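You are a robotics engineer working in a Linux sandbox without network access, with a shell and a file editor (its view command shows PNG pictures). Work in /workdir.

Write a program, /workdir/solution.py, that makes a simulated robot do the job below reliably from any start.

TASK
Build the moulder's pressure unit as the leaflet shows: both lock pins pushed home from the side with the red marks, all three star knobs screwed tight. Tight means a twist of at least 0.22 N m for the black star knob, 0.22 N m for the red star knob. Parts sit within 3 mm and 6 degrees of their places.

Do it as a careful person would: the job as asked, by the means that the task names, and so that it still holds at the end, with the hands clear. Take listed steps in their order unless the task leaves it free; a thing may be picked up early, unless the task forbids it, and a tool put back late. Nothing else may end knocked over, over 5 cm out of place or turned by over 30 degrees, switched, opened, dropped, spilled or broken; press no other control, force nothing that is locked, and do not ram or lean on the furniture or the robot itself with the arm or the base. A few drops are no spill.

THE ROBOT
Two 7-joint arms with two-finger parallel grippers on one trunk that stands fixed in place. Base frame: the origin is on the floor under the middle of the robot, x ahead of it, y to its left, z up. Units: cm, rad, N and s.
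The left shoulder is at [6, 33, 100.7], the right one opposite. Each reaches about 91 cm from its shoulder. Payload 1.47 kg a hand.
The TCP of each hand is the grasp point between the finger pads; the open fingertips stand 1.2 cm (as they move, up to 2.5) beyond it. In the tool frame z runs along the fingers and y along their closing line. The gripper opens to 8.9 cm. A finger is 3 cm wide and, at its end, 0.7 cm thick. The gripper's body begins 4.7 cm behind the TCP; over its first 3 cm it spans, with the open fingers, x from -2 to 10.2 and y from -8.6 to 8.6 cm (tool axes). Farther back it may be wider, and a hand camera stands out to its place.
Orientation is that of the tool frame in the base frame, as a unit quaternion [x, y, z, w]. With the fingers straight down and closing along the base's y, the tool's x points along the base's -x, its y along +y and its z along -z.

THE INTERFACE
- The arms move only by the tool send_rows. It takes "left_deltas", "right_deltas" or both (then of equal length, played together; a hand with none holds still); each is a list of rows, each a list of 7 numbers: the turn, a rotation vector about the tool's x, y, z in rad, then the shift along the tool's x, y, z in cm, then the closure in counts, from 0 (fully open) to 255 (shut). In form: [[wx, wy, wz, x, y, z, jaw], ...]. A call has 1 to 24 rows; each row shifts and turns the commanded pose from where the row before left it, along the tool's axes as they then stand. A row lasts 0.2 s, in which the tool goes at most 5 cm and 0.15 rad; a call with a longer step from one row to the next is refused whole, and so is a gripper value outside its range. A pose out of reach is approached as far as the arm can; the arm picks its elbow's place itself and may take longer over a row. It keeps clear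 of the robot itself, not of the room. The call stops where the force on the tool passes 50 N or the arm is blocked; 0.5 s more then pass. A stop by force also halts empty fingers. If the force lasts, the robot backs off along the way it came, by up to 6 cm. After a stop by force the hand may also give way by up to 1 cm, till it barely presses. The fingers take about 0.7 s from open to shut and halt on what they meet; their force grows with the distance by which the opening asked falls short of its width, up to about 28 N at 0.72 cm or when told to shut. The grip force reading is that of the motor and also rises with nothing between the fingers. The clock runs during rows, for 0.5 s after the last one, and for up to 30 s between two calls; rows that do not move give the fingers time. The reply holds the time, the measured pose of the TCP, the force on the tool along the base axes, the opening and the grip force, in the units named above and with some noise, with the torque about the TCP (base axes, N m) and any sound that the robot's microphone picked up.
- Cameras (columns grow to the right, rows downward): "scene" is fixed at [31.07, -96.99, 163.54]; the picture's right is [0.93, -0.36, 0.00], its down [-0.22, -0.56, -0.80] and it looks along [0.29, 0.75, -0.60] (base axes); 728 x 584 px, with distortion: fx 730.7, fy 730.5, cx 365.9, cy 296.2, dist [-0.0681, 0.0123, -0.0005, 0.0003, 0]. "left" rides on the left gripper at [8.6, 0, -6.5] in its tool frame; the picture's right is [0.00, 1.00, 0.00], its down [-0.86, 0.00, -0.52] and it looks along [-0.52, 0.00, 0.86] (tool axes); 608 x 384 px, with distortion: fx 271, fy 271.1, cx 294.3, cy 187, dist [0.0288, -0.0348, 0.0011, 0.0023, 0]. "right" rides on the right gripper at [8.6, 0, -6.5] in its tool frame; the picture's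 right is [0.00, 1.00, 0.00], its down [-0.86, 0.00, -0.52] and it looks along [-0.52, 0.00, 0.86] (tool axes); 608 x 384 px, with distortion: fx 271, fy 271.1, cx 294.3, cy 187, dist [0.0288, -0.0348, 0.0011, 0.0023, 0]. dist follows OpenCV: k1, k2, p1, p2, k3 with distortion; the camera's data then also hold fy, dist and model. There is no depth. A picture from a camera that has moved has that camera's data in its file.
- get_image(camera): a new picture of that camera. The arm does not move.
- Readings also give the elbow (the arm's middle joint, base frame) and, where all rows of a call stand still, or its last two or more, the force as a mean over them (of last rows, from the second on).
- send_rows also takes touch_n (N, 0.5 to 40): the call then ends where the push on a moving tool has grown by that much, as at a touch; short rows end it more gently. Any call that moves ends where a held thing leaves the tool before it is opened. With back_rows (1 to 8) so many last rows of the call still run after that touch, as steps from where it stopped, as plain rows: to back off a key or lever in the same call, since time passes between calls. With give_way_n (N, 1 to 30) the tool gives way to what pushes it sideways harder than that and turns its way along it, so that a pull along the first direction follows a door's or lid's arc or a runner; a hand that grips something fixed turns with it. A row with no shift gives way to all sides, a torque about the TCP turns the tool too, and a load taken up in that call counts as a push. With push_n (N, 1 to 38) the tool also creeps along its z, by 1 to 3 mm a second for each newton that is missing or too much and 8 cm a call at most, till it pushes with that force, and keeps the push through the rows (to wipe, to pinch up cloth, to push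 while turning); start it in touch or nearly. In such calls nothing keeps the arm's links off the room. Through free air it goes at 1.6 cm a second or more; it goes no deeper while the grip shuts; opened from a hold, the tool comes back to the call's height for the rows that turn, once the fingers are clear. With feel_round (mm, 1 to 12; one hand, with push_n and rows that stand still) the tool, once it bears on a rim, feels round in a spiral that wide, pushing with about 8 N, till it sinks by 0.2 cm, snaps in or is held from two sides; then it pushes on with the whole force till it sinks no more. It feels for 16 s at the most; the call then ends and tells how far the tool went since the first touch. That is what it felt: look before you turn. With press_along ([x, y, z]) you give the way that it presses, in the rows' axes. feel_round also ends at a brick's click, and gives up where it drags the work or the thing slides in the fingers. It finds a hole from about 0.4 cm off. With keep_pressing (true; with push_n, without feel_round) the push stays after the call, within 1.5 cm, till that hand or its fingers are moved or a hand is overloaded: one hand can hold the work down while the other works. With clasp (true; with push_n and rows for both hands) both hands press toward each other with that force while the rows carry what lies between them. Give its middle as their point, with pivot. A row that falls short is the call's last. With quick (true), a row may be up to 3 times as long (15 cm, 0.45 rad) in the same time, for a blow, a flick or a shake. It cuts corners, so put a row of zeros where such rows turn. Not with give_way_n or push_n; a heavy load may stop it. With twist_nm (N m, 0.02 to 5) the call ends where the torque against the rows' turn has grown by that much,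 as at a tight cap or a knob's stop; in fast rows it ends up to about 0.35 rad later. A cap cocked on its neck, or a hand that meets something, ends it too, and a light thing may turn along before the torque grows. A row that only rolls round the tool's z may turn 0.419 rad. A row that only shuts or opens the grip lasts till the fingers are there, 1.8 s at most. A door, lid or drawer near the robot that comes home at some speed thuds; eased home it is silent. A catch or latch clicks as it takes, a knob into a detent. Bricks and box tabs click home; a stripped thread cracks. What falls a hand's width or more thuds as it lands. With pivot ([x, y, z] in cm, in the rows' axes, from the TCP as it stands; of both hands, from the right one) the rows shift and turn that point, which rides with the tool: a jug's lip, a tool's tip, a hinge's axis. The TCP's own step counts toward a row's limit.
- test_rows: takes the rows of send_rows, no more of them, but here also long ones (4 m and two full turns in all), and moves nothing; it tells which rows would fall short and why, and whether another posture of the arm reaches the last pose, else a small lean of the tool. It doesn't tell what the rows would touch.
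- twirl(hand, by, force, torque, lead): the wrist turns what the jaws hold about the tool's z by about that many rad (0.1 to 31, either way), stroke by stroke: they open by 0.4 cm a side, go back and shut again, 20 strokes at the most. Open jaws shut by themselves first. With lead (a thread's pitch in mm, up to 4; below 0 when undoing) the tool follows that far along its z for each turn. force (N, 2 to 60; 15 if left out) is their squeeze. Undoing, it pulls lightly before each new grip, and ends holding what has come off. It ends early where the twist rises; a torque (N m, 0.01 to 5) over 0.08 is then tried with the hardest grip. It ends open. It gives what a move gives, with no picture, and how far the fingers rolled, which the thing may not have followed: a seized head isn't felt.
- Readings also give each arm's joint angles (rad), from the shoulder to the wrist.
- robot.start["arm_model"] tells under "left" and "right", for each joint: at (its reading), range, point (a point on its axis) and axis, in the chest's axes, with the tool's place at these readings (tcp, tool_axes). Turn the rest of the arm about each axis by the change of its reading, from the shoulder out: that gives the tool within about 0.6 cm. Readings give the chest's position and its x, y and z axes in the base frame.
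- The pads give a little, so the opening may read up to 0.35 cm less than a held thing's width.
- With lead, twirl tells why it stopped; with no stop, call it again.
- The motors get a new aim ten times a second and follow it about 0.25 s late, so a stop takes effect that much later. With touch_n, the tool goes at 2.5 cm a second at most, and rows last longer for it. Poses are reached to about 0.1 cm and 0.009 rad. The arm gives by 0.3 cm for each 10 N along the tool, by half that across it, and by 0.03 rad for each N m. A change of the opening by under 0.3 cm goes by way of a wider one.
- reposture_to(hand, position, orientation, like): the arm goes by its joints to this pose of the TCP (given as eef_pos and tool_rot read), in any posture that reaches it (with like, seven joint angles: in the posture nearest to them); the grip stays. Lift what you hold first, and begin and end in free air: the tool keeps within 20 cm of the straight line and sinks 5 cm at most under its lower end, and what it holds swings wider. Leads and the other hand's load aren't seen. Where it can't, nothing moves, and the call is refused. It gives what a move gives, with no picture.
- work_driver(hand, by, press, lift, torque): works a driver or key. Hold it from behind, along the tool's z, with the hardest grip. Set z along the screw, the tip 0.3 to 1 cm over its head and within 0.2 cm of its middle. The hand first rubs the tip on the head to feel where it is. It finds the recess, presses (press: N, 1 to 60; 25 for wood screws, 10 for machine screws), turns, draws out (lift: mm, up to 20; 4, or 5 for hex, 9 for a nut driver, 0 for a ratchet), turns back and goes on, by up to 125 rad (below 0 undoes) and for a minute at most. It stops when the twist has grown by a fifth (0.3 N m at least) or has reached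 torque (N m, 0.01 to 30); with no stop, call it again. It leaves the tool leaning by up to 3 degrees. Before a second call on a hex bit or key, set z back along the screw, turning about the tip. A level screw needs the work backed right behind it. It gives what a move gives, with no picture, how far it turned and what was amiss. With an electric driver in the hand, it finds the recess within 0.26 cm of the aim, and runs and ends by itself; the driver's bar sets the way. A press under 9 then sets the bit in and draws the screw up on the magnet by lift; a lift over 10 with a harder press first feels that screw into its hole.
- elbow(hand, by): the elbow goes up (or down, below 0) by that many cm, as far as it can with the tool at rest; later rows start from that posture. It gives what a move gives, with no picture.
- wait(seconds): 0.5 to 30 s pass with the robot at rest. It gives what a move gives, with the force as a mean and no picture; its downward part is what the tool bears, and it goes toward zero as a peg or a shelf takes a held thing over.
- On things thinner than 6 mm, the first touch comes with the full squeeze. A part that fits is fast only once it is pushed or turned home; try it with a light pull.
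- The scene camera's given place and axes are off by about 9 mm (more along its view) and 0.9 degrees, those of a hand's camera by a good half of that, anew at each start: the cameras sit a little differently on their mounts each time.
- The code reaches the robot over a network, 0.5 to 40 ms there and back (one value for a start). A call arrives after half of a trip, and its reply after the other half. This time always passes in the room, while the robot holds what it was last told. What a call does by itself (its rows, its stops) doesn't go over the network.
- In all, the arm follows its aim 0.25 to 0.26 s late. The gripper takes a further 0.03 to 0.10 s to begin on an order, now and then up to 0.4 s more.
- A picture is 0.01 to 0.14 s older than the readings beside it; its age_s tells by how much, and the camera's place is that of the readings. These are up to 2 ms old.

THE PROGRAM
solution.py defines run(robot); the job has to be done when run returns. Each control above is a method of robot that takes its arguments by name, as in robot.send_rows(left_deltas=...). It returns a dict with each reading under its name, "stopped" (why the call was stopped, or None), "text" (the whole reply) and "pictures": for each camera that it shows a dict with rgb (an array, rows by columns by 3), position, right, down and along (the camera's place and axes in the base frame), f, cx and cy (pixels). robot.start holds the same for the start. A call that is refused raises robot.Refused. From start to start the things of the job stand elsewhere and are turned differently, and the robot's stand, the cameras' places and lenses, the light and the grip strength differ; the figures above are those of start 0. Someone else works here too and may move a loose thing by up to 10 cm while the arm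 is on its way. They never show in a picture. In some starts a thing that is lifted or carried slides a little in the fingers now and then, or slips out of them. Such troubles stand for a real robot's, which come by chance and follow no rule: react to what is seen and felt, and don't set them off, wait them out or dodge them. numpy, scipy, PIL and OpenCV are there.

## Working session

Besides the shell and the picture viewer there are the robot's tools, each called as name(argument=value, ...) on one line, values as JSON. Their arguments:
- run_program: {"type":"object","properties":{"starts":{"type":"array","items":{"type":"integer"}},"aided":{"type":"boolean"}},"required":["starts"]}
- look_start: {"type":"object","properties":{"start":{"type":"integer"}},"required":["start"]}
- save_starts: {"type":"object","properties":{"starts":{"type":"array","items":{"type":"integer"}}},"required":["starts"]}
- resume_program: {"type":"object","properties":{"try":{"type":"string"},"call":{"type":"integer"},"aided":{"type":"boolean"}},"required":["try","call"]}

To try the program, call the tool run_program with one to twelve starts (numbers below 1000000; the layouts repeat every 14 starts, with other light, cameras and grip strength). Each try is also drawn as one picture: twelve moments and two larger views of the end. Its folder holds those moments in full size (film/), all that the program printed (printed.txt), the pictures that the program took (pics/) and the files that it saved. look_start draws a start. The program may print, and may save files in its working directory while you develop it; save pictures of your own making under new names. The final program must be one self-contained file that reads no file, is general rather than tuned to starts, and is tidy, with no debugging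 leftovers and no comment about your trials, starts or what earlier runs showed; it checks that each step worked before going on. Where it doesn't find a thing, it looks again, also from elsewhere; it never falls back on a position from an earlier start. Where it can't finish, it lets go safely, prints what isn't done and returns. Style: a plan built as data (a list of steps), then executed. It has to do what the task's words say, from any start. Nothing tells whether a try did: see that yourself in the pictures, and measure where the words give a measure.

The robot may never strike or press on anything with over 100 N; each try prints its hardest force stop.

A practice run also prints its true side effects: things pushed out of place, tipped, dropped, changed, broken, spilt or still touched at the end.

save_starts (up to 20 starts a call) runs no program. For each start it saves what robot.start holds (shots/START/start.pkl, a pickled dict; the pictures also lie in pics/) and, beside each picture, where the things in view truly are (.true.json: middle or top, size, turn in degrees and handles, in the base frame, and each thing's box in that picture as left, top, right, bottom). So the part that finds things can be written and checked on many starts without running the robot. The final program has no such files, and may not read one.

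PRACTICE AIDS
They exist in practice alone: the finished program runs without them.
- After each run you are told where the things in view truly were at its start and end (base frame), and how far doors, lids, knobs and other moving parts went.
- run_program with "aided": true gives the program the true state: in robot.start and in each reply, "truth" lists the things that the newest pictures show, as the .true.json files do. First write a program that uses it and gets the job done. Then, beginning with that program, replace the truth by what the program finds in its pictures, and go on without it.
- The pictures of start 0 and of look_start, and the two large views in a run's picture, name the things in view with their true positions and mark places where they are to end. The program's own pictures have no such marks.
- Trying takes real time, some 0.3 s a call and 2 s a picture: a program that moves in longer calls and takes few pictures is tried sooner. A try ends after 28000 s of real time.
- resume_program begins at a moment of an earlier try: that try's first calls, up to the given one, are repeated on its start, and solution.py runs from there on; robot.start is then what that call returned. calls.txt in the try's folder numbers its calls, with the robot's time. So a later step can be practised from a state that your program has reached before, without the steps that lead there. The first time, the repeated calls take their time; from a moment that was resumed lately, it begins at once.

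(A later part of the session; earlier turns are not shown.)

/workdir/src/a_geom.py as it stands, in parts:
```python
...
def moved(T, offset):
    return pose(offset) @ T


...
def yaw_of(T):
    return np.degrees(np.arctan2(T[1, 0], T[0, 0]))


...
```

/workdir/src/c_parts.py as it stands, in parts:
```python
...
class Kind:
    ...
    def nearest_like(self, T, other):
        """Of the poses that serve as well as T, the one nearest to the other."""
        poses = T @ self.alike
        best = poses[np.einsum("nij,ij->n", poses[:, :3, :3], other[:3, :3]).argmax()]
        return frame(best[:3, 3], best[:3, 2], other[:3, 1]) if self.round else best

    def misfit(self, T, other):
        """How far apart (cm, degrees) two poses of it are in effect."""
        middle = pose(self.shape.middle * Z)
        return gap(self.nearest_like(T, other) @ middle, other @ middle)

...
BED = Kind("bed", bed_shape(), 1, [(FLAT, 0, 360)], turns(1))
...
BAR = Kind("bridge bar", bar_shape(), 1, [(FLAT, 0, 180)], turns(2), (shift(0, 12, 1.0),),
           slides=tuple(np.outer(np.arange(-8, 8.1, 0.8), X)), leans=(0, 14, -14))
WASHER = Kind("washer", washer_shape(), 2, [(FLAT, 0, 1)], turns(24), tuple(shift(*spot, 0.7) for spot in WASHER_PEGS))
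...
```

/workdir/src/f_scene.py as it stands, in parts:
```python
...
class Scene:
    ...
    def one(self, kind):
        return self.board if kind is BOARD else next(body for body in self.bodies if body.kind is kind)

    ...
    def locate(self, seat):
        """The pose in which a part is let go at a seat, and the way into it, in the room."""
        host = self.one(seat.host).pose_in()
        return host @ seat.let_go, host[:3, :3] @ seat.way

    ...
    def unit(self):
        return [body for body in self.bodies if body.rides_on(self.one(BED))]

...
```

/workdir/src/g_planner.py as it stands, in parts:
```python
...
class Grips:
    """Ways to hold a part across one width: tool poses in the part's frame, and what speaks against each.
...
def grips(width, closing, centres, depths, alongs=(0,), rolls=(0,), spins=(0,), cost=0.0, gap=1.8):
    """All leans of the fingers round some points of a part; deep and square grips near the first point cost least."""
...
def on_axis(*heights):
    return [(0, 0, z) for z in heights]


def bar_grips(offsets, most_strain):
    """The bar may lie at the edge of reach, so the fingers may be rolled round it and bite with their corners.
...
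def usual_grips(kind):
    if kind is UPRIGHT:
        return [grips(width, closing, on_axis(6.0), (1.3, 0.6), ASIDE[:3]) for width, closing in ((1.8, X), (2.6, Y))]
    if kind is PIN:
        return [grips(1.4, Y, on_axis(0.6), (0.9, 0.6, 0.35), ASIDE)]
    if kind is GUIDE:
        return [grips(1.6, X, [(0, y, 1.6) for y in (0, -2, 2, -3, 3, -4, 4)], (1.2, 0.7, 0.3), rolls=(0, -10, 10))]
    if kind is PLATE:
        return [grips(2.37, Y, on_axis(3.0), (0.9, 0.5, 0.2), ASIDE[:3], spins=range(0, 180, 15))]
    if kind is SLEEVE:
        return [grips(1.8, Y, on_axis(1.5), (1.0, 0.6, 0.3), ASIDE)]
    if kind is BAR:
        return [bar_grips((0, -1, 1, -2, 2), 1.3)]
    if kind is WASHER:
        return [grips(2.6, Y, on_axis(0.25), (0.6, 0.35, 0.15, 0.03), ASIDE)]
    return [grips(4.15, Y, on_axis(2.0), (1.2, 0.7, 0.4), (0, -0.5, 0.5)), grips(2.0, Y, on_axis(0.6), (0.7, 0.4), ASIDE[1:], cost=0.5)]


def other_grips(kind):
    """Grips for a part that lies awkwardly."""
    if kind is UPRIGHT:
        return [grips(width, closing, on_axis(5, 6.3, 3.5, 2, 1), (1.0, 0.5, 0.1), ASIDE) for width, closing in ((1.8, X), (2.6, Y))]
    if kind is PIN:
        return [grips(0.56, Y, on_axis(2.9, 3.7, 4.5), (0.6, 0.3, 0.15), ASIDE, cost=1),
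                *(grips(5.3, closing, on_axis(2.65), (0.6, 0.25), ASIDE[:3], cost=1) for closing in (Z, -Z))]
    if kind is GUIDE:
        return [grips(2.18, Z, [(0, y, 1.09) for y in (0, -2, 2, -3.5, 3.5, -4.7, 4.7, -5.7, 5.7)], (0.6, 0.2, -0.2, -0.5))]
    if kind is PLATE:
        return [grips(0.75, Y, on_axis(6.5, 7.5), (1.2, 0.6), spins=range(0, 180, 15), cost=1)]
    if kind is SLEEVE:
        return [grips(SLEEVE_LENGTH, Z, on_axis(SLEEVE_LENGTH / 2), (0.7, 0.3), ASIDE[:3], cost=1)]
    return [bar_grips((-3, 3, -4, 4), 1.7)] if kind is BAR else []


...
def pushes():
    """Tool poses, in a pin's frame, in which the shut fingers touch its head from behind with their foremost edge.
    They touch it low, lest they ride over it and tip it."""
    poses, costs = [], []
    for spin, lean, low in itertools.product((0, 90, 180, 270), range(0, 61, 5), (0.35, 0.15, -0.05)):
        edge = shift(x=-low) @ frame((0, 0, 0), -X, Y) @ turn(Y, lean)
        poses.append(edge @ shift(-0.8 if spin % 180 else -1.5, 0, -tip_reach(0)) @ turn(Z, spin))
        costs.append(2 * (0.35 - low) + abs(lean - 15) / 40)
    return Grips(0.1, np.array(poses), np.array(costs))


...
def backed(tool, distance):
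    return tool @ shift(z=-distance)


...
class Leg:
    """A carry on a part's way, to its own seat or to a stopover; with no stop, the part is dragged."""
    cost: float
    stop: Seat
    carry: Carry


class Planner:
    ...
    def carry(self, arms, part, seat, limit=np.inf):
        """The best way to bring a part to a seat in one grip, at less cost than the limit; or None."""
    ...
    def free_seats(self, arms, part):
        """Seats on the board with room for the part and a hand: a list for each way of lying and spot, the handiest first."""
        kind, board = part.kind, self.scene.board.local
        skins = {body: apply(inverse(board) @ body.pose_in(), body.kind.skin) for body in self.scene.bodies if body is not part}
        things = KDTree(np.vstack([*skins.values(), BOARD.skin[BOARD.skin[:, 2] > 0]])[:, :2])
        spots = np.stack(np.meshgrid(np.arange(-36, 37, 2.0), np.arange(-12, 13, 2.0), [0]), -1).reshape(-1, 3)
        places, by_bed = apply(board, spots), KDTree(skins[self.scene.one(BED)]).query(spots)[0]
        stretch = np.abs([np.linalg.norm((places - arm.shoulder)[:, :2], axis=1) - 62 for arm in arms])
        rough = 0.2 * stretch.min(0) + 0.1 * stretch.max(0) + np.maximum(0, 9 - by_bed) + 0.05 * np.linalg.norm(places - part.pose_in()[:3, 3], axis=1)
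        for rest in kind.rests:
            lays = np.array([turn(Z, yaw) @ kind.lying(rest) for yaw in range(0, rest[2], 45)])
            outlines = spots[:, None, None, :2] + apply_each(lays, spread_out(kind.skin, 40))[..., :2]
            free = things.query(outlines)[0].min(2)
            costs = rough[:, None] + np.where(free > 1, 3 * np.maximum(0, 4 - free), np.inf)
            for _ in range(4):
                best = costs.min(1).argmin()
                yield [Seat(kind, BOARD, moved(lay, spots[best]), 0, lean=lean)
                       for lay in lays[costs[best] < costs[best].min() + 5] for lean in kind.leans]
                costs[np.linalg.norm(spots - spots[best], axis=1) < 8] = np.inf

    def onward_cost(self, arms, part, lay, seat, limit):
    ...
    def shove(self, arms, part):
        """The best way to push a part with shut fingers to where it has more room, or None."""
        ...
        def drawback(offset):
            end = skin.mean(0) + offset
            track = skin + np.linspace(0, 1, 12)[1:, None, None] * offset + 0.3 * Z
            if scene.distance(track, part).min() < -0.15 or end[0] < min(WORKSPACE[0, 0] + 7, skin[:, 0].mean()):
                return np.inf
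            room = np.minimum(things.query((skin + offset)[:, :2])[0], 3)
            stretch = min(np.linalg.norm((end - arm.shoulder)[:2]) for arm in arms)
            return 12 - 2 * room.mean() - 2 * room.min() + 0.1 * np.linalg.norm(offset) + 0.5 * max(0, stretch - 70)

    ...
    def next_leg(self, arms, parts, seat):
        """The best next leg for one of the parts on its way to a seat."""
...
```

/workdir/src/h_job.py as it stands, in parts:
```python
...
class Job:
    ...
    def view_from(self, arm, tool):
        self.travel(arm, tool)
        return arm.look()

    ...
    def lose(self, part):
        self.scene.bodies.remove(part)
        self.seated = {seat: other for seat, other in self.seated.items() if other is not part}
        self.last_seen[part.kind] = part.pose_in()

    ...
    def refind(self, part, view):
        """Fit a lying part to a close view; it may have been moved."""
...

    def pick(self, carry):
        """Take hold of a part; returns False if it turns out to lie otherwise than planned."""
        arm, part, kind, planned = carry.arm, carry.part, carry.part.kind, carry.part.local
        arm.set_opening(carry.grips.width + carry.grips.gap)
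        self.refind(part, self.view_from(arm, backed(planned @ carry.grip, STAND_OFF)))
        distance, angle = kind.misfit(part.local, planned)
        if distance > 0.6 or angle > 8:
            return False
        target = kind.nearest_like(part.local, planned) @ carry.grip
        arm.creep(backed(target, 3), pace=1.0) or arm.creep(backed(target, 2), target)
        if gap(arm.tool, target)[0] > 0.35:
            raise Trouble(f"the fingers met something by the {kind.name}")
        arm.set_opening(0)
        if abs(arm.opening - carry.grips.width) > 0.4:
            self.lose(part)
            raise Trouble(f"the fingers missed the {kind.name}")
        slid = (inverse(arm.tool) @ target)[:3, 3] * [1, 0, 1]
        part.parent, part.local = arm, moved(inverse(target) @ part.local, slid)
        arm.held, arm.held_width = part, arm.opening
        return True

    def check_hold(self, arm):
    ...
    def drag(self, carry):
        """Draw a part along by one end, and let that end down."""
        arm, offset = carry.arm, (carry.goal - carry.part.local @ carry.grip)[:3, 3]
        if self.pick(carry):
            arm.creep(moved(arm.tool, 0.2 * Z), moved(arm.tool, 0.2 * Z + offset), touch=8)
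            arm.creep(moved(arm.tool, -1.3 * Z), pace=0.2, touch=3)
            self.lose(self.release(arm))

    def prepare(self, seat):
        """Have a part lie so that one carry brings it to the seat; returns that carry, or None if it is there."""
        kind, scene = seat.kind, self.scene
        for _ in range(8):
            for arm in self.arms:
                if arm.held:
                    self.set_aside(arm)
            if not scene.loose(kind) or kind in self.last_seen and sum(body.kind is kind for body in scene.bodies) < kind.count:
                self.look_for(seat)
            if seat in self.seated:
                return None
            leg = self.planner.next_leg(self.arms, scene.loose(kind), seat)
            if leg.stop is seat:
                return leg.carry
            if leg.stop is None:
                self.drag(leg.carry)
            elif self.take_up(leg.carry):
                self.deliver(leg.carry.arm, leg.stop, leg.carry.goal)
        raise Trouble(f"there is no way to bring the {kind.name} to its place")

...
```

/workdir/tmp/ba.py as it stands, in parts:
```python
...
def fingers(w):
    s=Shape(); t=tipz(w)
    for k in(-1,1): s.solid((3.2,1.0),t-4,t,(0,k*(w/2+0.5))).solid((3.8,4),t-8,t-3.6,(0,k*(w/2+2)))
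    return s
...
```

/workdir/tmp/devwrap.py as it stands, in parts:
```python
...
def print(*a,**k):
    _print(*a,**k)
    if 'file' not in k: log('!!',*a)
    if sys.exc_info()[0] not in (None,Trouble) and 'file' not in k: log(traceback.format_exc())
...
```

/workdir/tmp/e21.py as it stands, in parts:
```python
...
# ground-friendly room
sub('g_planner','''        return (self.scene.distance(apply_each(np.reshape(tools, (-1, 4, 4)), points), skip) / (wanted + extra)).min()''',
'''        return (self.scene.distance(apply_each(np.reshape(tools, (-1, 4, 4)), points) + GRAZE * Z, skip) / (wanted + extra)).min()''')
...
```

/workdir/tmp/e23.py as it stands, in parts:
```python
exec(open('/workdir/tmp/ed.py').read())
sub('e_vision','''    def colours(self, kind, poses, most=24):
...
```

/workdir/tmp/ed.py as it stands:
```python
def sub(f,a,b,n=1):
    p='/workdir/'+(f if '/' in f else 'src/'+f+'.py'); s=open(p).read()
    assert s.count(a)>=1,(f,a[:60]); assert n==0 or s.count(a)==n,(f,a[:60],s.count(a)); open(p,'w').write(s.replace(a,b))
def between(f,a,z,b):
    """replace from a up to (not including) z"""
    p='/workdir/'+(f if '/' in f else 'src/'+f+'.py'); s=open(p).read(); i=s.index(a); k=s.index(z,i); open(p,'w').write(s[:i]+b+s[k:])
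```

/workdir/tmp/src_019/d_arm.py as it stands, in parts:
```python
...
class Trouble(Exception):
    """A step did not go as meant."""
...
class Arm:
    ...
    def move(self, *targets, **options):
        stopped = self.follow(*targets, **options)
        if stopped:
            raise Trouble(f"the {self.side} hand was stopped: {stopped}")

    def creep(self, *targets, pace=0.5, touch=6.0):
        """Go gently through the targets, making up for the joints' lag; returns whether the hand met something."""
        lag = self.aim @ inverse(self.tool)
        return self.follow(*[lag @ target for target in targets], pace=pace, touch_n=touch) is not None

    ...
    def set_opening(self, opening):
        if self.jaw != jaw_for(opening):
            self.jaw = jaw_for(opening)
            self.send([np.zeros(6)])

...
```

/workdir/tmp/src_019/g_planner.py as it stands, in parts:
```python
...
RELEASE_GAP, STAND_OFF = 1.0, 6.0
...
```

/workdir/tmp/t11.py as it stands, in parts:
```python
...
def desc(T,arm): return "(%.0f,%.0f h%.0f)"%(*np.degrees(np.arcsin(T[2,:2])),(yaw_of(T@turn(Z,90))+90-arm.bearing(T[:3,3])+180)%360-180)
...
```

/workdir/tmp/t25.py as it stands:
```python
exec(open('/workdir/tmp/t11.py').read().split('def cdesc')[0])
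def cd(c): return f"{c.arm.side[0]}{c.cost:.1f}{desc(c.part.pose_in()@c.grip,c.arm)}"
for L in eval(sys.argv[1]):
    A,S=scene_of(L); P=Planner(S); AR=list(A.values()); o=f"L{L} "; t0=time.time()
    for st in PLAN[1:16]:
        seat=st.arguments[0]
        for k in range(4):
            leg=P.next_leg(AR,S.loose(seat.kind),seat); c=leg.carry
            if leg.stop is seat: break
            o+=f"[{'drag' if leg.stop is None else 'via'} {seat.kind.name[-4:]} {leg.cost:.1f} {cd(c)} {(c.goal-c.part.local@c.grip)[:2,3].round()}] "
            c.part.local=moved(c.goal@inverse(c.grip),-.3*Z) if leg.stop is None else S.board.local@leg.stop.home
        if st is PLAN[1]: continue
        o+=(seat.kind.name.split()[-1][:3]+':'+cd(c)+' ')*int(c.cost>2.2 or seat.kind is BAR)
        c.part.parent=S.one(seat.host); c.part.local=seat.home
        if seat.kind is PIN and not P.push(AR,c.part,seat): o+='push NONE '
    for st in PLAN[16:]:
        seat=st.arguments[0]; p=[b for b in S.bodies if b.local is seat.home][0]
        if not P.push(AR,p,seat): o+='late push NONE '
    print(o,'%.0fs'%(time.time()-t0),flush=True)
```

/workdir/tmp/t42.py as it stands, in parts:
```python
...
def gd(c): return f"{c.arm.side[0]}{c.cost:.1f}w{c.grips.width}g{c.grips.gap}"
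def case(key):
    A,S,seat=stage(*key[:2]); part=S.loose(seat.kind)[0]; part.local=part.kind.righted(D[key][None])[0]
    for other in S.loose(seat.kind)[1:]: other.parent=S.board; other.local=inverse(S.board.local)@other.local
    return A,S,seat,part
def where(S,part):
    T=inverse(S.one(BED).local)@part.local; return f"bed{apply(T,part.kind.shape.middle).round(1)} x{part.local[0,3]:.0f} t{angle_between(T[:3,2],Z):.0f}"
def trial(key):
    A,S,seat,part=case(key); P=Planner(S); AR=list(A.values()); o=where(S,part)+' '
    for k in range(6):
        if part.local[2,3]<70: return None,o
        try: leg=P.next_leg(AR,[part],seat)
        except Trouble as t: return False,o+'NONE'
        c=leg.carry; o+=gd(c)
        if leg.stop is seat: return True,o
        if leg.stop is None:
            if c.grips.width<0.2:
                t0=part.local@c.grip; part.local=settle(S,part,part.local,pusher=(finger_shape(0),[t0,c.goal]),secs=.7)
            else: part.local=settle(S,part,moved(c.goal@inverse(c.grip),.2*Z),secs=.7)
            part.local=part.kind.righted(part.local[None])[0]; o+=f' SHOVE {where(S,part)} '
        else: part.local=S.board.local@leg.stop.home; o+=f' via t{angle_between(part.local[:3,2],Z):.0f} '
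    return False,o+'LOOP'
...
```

```bash
cd /workdir && cat > tmp/e24.py <<'EOF'
exec(open('tmp/ed.py').read())
between('h_job','    def pick(self, carry):','        arm.creep(backed(target, 3), pace=1.0) or','''    def approach(self, carry):
        """Bring the fingers to a part; returns the tool pose aimed at, or None if the part lies otherwise than planned."""
        arm, part, kind, planned = carry.arm, carry.part, carry.part.kind, carry.part.local
        arm.set_opening(carry.grips.width + carry.grips.gap)
        self.refind(part, self.view_from(arm, backed(planned @ carry.grip, STAND_OFF)))
        distance, angle = kind.misfit(part.local, planned)
        if distance > 0.6 or angle > 8:
            return None
        target = kind.nearest_like(part.local, planned) @ carry.grip
''')
sub('h_job','''            raise Trouble(f"the fingers met something by the {kind.name}")
        arm.set_opening(0)
''','''            raise Trouble(f"the fingers met something by the {kind.name}")
        return target

    def pick(self, carry):
        """Take hold of a part; returns False if it lies otherwise than planned."""
        arm, part, target = carry.arm, carry.part, self.approach(carry)
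        if target is None:
            return False
        arm.set_opening(0)
''')
sub('h_job','''raise Trouble(f"the fingers missed the {kind.name}")''','''raise Trouble(f"the fingers missed the {part.kind.name}")''')
sub('h_job','''    def prepare(self, seat):''','''    def shove(self, carry):
        """Push a part along with shut fingers."""
        arm, offset = carry.arm, (carry.goal - carry.part.local @ carry.grip)[:3, 3]
        if self.approach(carry) is not None:
            self.lose(carry.part)
            arm.creep(moved(arm.tool, offset), touch=6)
            arm.move(moved(arm.tool, -0.5 * unit(offset)))
            arm.move(backed(arm.aim, STAND_OFF), pace=1.5)

    def prepare(self, seat):''')
sub('h_job','''            if leg.stop is None:
                self.drag(leg.carry)
''','''            if leg.carry.grips is pushes():
                self.shove(leg.carry)
            elif leg.stop is None:
                self.drag(leg.carry)
''')
sub('h_job','for _ in range(8):\n            for arm in self.arms:\n                if arm.held:','for _ in range(10):\n            for arm in self.arms:\n                if arm.held:')
sub('g_planner','return Grips(0.1, np.array(poses), np.array(costs))','return Grips(0.1, np.array(poses), np.array(costs), 0.0)')
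sub('g_planner','with no stop, the part is dragged."""','with no stop, the part is dragged or shoved."""')
EOF
python tmp/e24.py && cat tmp/drop.py && cat tmp/t44.py
```

```text
# own little drop simulation from the measured shapes, for offline planner tests
exec(open('/workdir/tmp/t11.py').read().split('def cdesc')[0])
import mujoco
def geoms(shape,extra=''):
    o=''
    for c,h,r in zip(shape.centres/100,shape.halves/100,shape.round):
        o+=f'<geom type="cylinder" size="{h[0]} {h[2]}" pos="{c[0]} {c[1]} {c[2]}" {extra}/>' if r else f'<geom type="box" size="{h[0]} {h[1]} {h[2]}" pos="{c[0]} {c[1]} {c[2]}" {extra}/>'
    return o
def at_(T):
    q=Rotation.from_matrix(T[:3,:3]).as_quat(); p=T[:3,3]/100
    return f'pos="{p[0]} {p[1]} {p[2]}" quat="{q[3]} {q[0]} {q[1]} {q[2]}"'
def settle(S,part,T,v=np.zeros(6),pusher=None,secs=1.6):
    st=''.join(f'<body {at_(b.pose_in())}>{geoms(b.kind.shape)}</body>' for b in [S.board,*S.bodies] if b is not part)
    pu='' if pusher is None else f'<body mocap="true" {at_(pusher[1][0])}>{geoms(pusher[0])}</body>'
    m=mujoco.MjModel.from_xml_string(f'''<mujoco><option timestep="0.001" cone="elliptic"/><default><geom friction="0.6 0.002 0.0002" condim="6" solref="0.004 0.7" density="2000"/></default>
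    <worldbody><geom type="box" size=".4 .65 .05" pos=".905 {S.board.local[1,3]/100} .69"/>{st}<body {at_(T)}><freejoint/>{geoms(part.kind.shape)}</body>{pu}</worldbody></mujoco>''')
    d=mujoco.MjData(m); d.qvel[:]=v
    if pusher is not None:
        for a,b in zip(pusher[1],pusher[1][1:]):
            n=int(200*max(gap(a,b)[0],.5))
            for k in range(n):
                P=blend(a,b,(k+1)/n); d.mocap_pos[0]=P[:3,3]/100; d.mocap_quat[0]=np.roll(Rotation.from_matrix(P[:3,:3]).as_quat(),1); mujoco.mj_step(m,d)
        d.mocap_pos[0,2]=3
    mujoco.mj_step(m,d,int(secs*1000))
    return pose(d.qpos[:3]*100,Rotation.from_quat(np.roll(d.qpos[3:7],-1)).as_matrix())
def stage(L,upto):
    A,S=scene_of(L); seated={}
    for st in PLAN[2:upto]:
        seat=st.arguments[0]; p=S.loose(seat.kind)[0]; p.parent=S.one(seat.host); p.local=seat.drawn_out(-KNOB_THREAD*('knob' in seat.kind.name))
    return A,S,PLAN[upto].arguments[0]
def dropped(L,upto,seed):
    A,S,seat=stage(L,upto); R=np.random.default_rng([L,upto,seed]); part=S.loose(seat.kind)[0]
    goal=part.kind.nearest_like(moved(S.locate(seat)[0],-(seat.depth-seat.short)*S.locate(seat)[1]),part.local)
    s=np.clip(R.uniform(-.25,1.4),0,1); T=moved(blend(part.local,goal,s),np.r_[R.normal(size=2)*(0.3+2*s*(1-s)),0])
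    while S.distance(apply(T,part.kind.skin),part).min()<(2.8 if 0<s<1 else 0.5): T=moved(T,.5*Z)
    T=moved(T,R.uniform(0,6)*Z); way=unit((goal-part.local)[:3,3]*[1,1,0])
    part.local=settle(S,part,T,np.r_[way*R.uniform(0,.2)*(0<s<1),R.normal(size=3)*R.choice([1,4,8])]); return A,S,seat,part
if __name__=='__main__':
    out={}
    for upto in range(2,16):
        for L in range(14):
            for seed in range(3): A,S,seat,part=dropped(L,upto,seed); out[L,upto,seed]=part.local
        Ts=np.array([T for k,T in out.items() if k[1]==upto]); print(PLAN[upto].name,'off',(Ts[:,2,3]<70).sum(),'tilts',np.histogram(angle_between(Ts[:,:3,2],Z),[0,3,20,70,110,160,181])[0],'z',np.histogram(Ts[:,2,3],[70,75.2,77,79,82,99])[0],flush=True)
    pickle.dump(out,open('/workdir/tmp/drops.pkl','wb'))
exec(open('/workdir/tmp/t42.py').read().split("if __name__=='__main__':\n  steps")[0])
def top(S,part,tool=None,opening=0,half=14,px=13):
    c=apply(part.local,part.kind.shape.middle); g=np.arange(-half,half,1/px*2)
    spots=np.stack(np.meshgrid(c[0]-g,c[1]-g,indexing='ij'),-1).reshape(-1,2)
    h=S.ground(spots,[S.board,*S.bodies]).reshape(len(g),-1)
    with S.without(part): h0=S.ground(spots,[S.board,*S.bodies]).reshape(len(g),-1)
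    im=cv2.applyColorMap(np.clip(np.sqrt(h-74)*72,0,255).astype(np.uint8),cv2.COLORMAP_VIRIDIS); im[h>h0+.01,2]=255
    im[(spots[:,0]<50.5).reshape(h.shape)]=0
    return cv2.resize(im,None,fx=2,fy=2,interpolation=cv2.INTER_NEAREST)
if __name__=='__main__':
  ims=[]
  for key in eval(sys.argv[1]):
    A,S,seat,part=case(key); P=Planner(S); AR=list(A.values()); im=top(S,part); cv2.putText(im,str(key),(5,20),0,.6,(255,255,255),1); ims.append(im)
    if len(sys.argv)>2:
      for ch in grips_for(part.kind):
        for arm in AR[:1]:
            tools,c=P.pick_costs(arm,part,ch); tot=(c+ch.costs[:,None]).ravel(); k=tot.argmin()
            if np.isfinite(tot[k]):
                T=tools.reshape(-1,4,4)[k]; pts,w=hand_points(round(ch.width+ch.gap,1)); r=[]
                for sh in (0,.25,.6,1):
                    d=S.distance(apply(backed(T,sh*6),pts)+.1*Z)/w; r.append((round(d.min(),2),pts[d.argmin()].round(1).tolist()))
                print(key,ch.width,ch.gap,desc(T,arm),min(r),'hold %.2f'%P.room([T,moved(T,2*Z)],ch.width,part),arm.solve([T,moved(T,2*Z),backed(T,6)])[1])
  sheet(ims,5)
```

```bash
cd /workdir && export OMP_NUM_THREADS=1 OPENBLAS_NUM_THREADS=1 && cat build.py && cat tmp/dev.py | head -30 && (python tmp/t25.py 'range(0,7)' > tmp/o1 2>&1 & python tmp/t25.py 'range(7,14)' > tmp/o2 2>&1; wait; cat tmp/o1 tmp/o2)
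```

```text
"""python build.py            -> final solution.py
python build.py dev [args]  -> solution.py with logging"""
import glob,sys
s=''.join(open(f).read() for f in sorted(glob.glob('/workdir/src/*.py')))
if len(sys.argv)>1:
    s+='\n\n'+open('/workdir/tmp/devwrap.py').read()+f"\ndef run(robot): dev_run(robot,{sys.argv[2] if len(sys.argv)>2 else ''})\n"
compile(s,'solution.py','exec'); open('/workdir/solution.py','w').write(s); print(len(s.splitlines()),'lines')
import pickle,sys,glob,time,os
os.environ.setdefault('OMP_NUM_THREADS','1')
for f in sorted(glob.glob('/workdir/src/*.py')): exec(compile(open(f).read(),f,'exec'))
np.set_printoptions(precision=2,suppress=True,linewidth=170)
RUNS={int(r.split('start')[1])%14:r for r in sorted(glob.glob('/workdir/runs/01[34]_start*'))}
START0=pickle.load(open('/workdir/shots/0/start.pkl','rb'))
class FakeRobot:
    start=START0
    class Refused(Exception): pass
def arms():
    link=Link(FakeRobot()); return link,{s:Arm(link,s) for s in('left','right')}
def load(run,link=None,A=None):
    if A is None: link,A=arms()
    P=pickle.load(open(run+'/pics.pkl','rb')); V=[]
    for p in P:
        if p['cam'] not in A: V.append(None); continue
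        link.readings[p['cam']+'_opening']=p['open'+p['cam']]
        link.readings[p['cam']+'_eef_pos']=np.array(p['position'])-np.column_stack([p['right'],p['down'],p['along']])@CAMERA[:3,:3].T@CAMERA[:3,3]
        v=View(p,A[p['cam']]); v.tag=p['tag']; v.p=p; V.append(v)
    truth={}
    for p in P:
        for t in p.get('truth') or []: truth[t['name'],tuple(np.round(t['centre']))]=t
    return A,V,list(truth.values())
def draw(v,seen,bodies=(),s=2):
    im=cv2.resize(v.p['rgb'][...,::-1],None,fx=s,fy=s,interpolation=cv2.INTER_CUBIC)
    for b in seen:
        for u in v.edges(b,bodies)[1]: cv2.circle(im,tuple(np.round(((u+.5)*s-.5)*16).astype(int)),14,(0,255,255),-1,cv2.LINE_AA,4)
    return im
def sheet(ims,cols=3,out='/workdir/tmp/a.png'):
    ims=list(ims)
L0 pin:l2.5(0,-15 h-134) pin:r2.8(0,0 h174) bar:l2.5(29,-12 h-73)  21s
L1 bar:l4.1(39,-15 h-70)  16s
L2 bar:l3.6(29,-15 h-69)  8s
L3 [drag  bar 2.8 l10.8(29,-12 h-77) [ 0. 16.]] pin:l3.7(47,15 h52) sle:l4.3(60,0 h54) bar:l2.1(20,-9 h-81)  24s
L4 bar:l2.6(19,-13 h-73)  10s
L5 pin:l2.9(0,-15 h-134) [drag  bar 1.6 l5.4(20,-10 h-80) [ 0. 16.]] bar:l2.0(20,-10 h-84)  10s
L6 bar:l2.1(20,-12 h-76)  8s
L7 bar:l3.7(29,-16 h-68) [via knob 5.1 r6.1(60,0 h6) [-21. -11.]] kno:r3.4(-20,0 h84)  30s
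L8 bar:l2.4(29,-12 h-73) [via knob 3.7 r4.7(70,0 h9) [-11.  12.]] kno:r3.5(-20,0 h-95)  21s
L9 bar:l2.7(29,-13 h-73)  8s
L10 [drag  bar 1.7 l5.4(10,-9 h-84) [ 0. 12.]] bar:l2.1(20,-9 h-85)  13s
L11 gui:l2.2(10,-11 h-93) bar:l3.2(29,-13 h-74)  6s
L12 bar:l3.1(20,-12 h-73)  8s
L13 bar:l3.6(29,-15 h-69)  9s
```

```bash
cd /workdir && export OMP_NUM_THREADS=1 OPENBLAS_NUM_THREADS=1 && cat > tmp/e25.py <<'EOF'
exec(open('tmp/ed.py').read())
sub('g_planner','itertools.product((0, 90, 180, 270), range(0, 61, 5), (0.35, 0.15, -0.05))','itertools.product((0, 90, 180, 270), (-40, -30, -20, -10, *range(0, 61, 5)), (0.35, 0.15, -0.05))')
sub('g_planner','costs.append(2 * (0.35 - low) + abs(lean - 15) / 40)','costs.append(2 * (0.35 - low) + abs(lean - 15) / 40 + 2 * (lean < 0))')
sub('g_planner','0.5 * max(0, stretch - 70)','0.5 * max(0, stretch - 68)')
EOF
python tmp/e25.py; (timeout 560 python tmp/t42.py '[11,12]' '[0,1]' > tmp/o1 2>&1 & timeout 560 python tmp/t42.py '[4,10]' '[0,1]' > tmp/o2 2>&1; wait; cat tmp/o1 tmp/o2)
```

```text
    (7, 11, 1) bed[9.2 3.2 1.5] x68 t0 NONE 6s
    (8, 11, 0) bed[ 8.2 -3.4  1.5] x62 t0 NONE 5s
    (11, 11, 0) bed[7.7 1.7 2.5] x57 t57 NONE 8s
    (12, 11, 0) bed[ 8.6 -4.   2.3] x66 t35 NONE 3s
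    (12, 11, 1) bed[12.3 -2.3  1.3] x67 t90 r4.7w0.1g0.0 SHOVE bed[13.8  0.4  0.3] x70 t0 NONE 11s
put on washer 1 ok 21 fail 5 via 1 shove 2 51s
    (3, 12, 1) bed[-15.6  -0.5   0.3] x82 t0 NONE 3s
    (9, 12, 0) bed[-8.7  3.2  1.5] x69 t0 NONE 5s
    (9, 12, 1) bed[18.9 11.9  0.3] x77 t0 r2.5w2.6g1.8 via t0 r1.7w2.6g1.8 via t0 r1.7w2.6g1.8 via t0 r1.7w2.6g1.8 via t0 r1.7w2.6g1.8 via t0 r1.7w2.6g1.8 via t0 LOOP 17s
    (12, 12, 0) bed[0.5 1.9 5.8] x72 t52 NONE 17s
    (12, 12, 1) bed[-7.9  2.5  2.5] x72 t54 NONE 4s
put on washer 2 ok 22 fail 5 via 5 shove 3 75s
push in lock pin 1 ok 28 fail 0 via 11 shove 1 120s
    (10, 10, 0) bed[ 1.2 18.   0.1] x88 t9 NONE 2s
    (12, 10, 0) bed[20.7  8.5  2.3] x78 t47 r13.3w0.1g0.0 SHOVE bed[18.7  8.4  2.2] x78 t48 r14.2w0.1g0.0 SHOVE bed[18.7  8.7  1.6] x79 t90 r13.4w0.1g0.0 SHOVE bed[16.6  8.6  1.6] x78 t90 NONE 16s
put on the bridge bar ok 23 fail 2 via 0 shove 7 137s
```

```bash
cd /workdir && export OMP_NUM_THREADS=1 OPENBLAS_NUM_THREADS=1 && cat > tmp/t46.py <<'EOF'
exec(open('/workdir/tmp/t42.py').read().split("if __name__=='__main__':\n  steps")[0])
A,S,seat,part=case((9,12,1)); P=Planner(S); AR=list(A.values())
print(S.one(BED).local[:3,3],yaw_of(S.one(BED).local),S.locate(seat)[0][:3,3],part.local[:3,3])
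for k in range(2):
    leg=P.next_leg(AR,[part],seat); print(leg.cost,gd(leg.carry),desc(part.local@leg.carry.grip,leg.carry.arm)); part.local=S.board.local@leg.stop.home; print(part.local[:3,3])
    c=P.carry(AR,part,seat); print(c and gd(c))
    for stops in P.free_seats(AR,part): print([(S.board.local@s.home)[:3,3] for s in stops])
EOF
python tmp/t46.py; python tmp/t44.py '[(7,11,1),(8,11,0),(11,11,0),(12,11,0),(3,12,1),(9,12,0),(12,12,1),(10,10,0),(12,10,0),(9,12,1)]'
```

```text
[65.55  9.5  74.97] -89.99700882770203 [65.55 19.5  85.27] [77.5  -9.38 75.  ]
inf r2.5w2.6g1.8 (20,-0 h-18)
[ 69.54 -22.49  75.  ]
None
[array([ 69.54, -22.49,  75.  ])]
[array([ 73.54, -14.49,  75.  ])]
[array([ 77.54, -22.49,  75.  ])]
[array([67.52, 31.51, 75.  ])]
inf r1.7w2.6g1.8 (0,0 h6)
[ 69.54 -22.49  75.  ]
None
[array([ 69.54, -22.49,  75.  ])]
[array([ 73.54, -14.49,  75.  ])]
[array([ 77.54, -22.49,  75.  ])]
[array([67.52, 31.51, 75.  ])]
```

View /workdir/tmp/a.png

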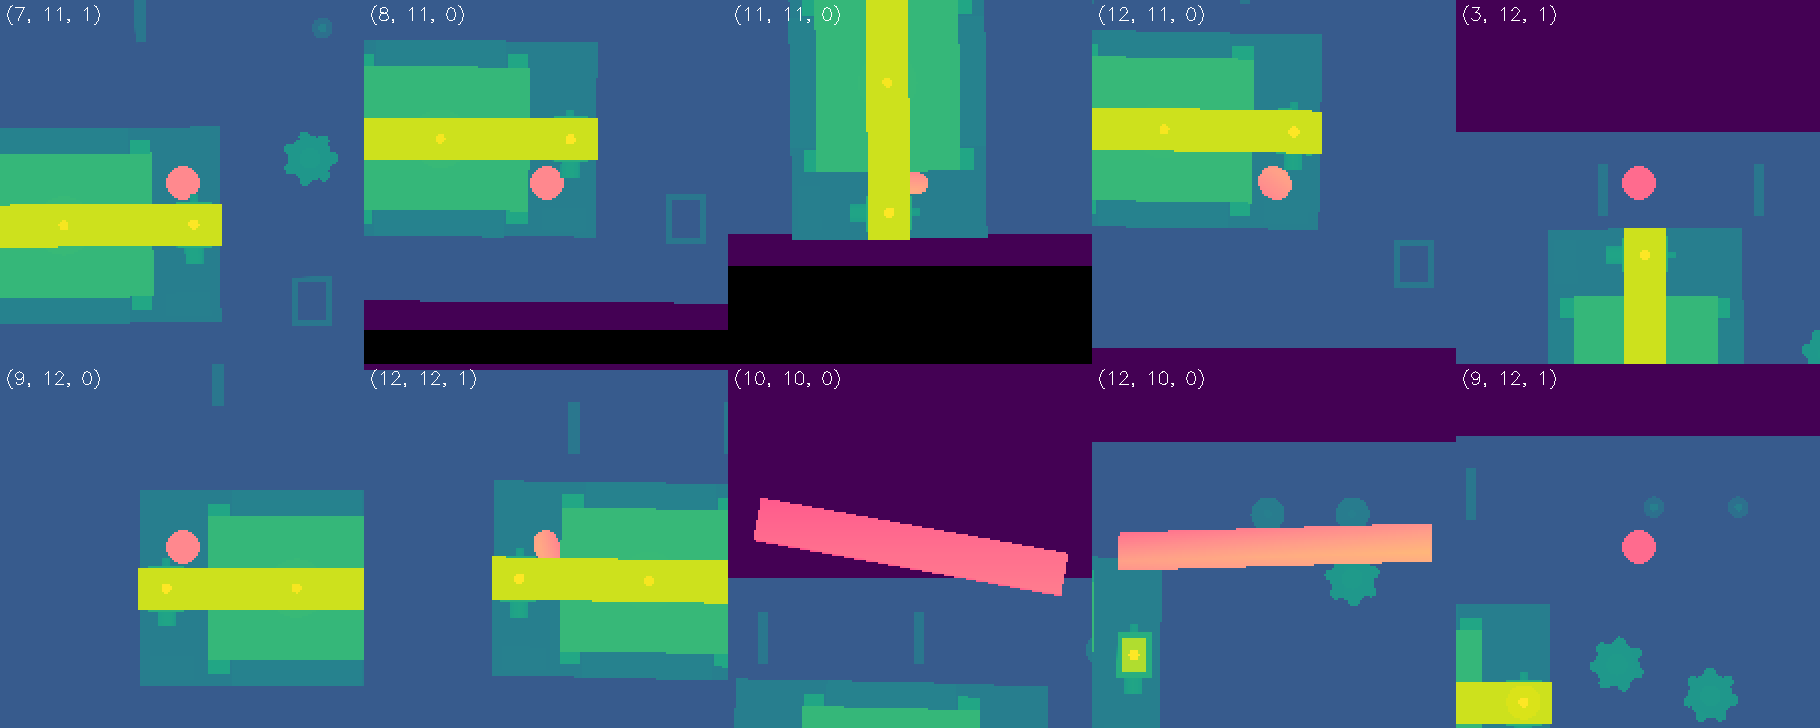

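```bash
cd /workdir && export OMP_NUM_THREADS=1 OPENBLAS_NUM_THREADS=1 && cat > tmp/e26.py <<'EOF'
exec(open('tmp/ed.py').read())
sub('g_planner','''    return [bar_grips((-3, 3, -4, 4), 1.7)] if kind is BAR else []''','''    if kind is WASHER:
        return [grips(2.6, Y, on_axis(0.25), (0.1, 0), (-1.3, 1.3), cost=1)]
    return [bar_grips((-3, 3, -4, 4), 1.7)] if kind is BAR else []''')
sub('g_planner','''                costs[np.linalg.norm(spots - spots[best], axis=1) < 8] = np.inf
''','''                costs += np.where(np.linalg.norm(spots - spots[best], axis=1) < 8, np.inf, 0.2 * stretch.max(0))[:, None]
''')
sub('g_planner','''a list for each way of lying and spot, the handiest first."""''','''a list for each way of lying and spot. The handiest
        come first, then those that both arms reach."""''')
EOF
python tmp/e26.py; (timeout 560 python tmp/t42.py '[11,12,9]' '[0,1]' > tmp/o1 2>&1 & timeout 560 python tmp/t42.py '[13,14,15]' '[0,1]' > tmp/o2 2>&1; wait; cat tmp/o1 tmp/o2); python tmp/t25.py '[7,8]'
```

```text
    (7, 11, 1) bed[9.2 3.2 1.5] x68 t0 NONE 9s
    (8, 11, 0) bed[ 8.2 -3.4  1.5] x62 t0 NONE 6s
    (11, 11, 0) bed[7.7 1.7 2.5] x57 t57 NONE 11s
    (12, 11, 0) bed[ 8.6 -4.   2.3] x66 t35 NONE 4s
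put on washer 1 ok 22 fail 4 via 0 shove 1 54s
    (3, 12, 1) bed[-15.6  -0.5   0.3] x82 t0 NONE 3s
    (9, 12, 0) bed[-8.7  3.2  1.5] x69 t0 NONE 7s
    (12, 12, 0) bed[0.5 1.9 5.8] x72 t52 NONE 19s
    (12, 12, 1) bed[-7.9  2.5  2.5] x72 t54 NONE 4s
put on washer 2 ok 23 fail 4 via 2 shove 1 54s
    (9, 9, 0) bed[8.1 4.7 2.2] x71 t90 r12.2w0.1g0.0 SHOVE bed[8.  2.8 2.2] x68 t90 NONE 14s
screw on black star knob 1 ok 20 fail 0 via 6 shove 1 177s
    (9, 14, 1) bed[32.3 28.9  0.6] x95 t54 NONE 3s
screw on black star knob 2 ok 25 fail 1 via 15 shove 3 275s
Still running in the background as job /tmp/bash_jobs.1000/3854923b8241 (pid 7869).
```

```bash
cd /workdir; cat /tmp/bash_jobs.1000/3854923b8241/stdout | tail -5; cat /tmp/bash_jobs.1000/3854923b8241/rc; pgrep -af python; git status 2>/dev/null | head -3; grep -n "0.2 \* stretch" src/g_planner.py
```

```text
screw on black star knob 1 ok 20 fail 0 via 6 shove 1 177s
    (9, 14, 1) bed[32.3 28.9  0.6] x95 t54 NONE 3s
screw on black star knob 2 ok 25 fail 1 via 15 shove 3 275s
L7 bar:l3.7(29,-16 h-68) [via knob 5.1 r6.1(60,0 h6) [-21. -11.]] kno:r3.4(-20,0 h84)  26s
L8 bar:l2.4(29,-12 h-73) [via knob 3.7 r4.7(70,0 h9) [-11.  12.]] kno:r3.5(-20,0 h-95)  19s
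0
271:        rough = 0.2 * stretch.min(0) + 0.1 * stretch.max(0) + np.maximum(0, 9 - by_bed) + 0.05 * np.linalg.norm(places - part.pose_in()[:3, 3], axis=1)
281:                costs += np.where(np.linalg.norm(spots - spots[best], axis=1) < 8, np.inf, 0.2 * stretch.max(0))[:, None]
```

```bash
cd /workdir && python build.py dev && rm -rf tmp/src_020 && cp -r src tmp/src_020
```

```text
2313 lines
```

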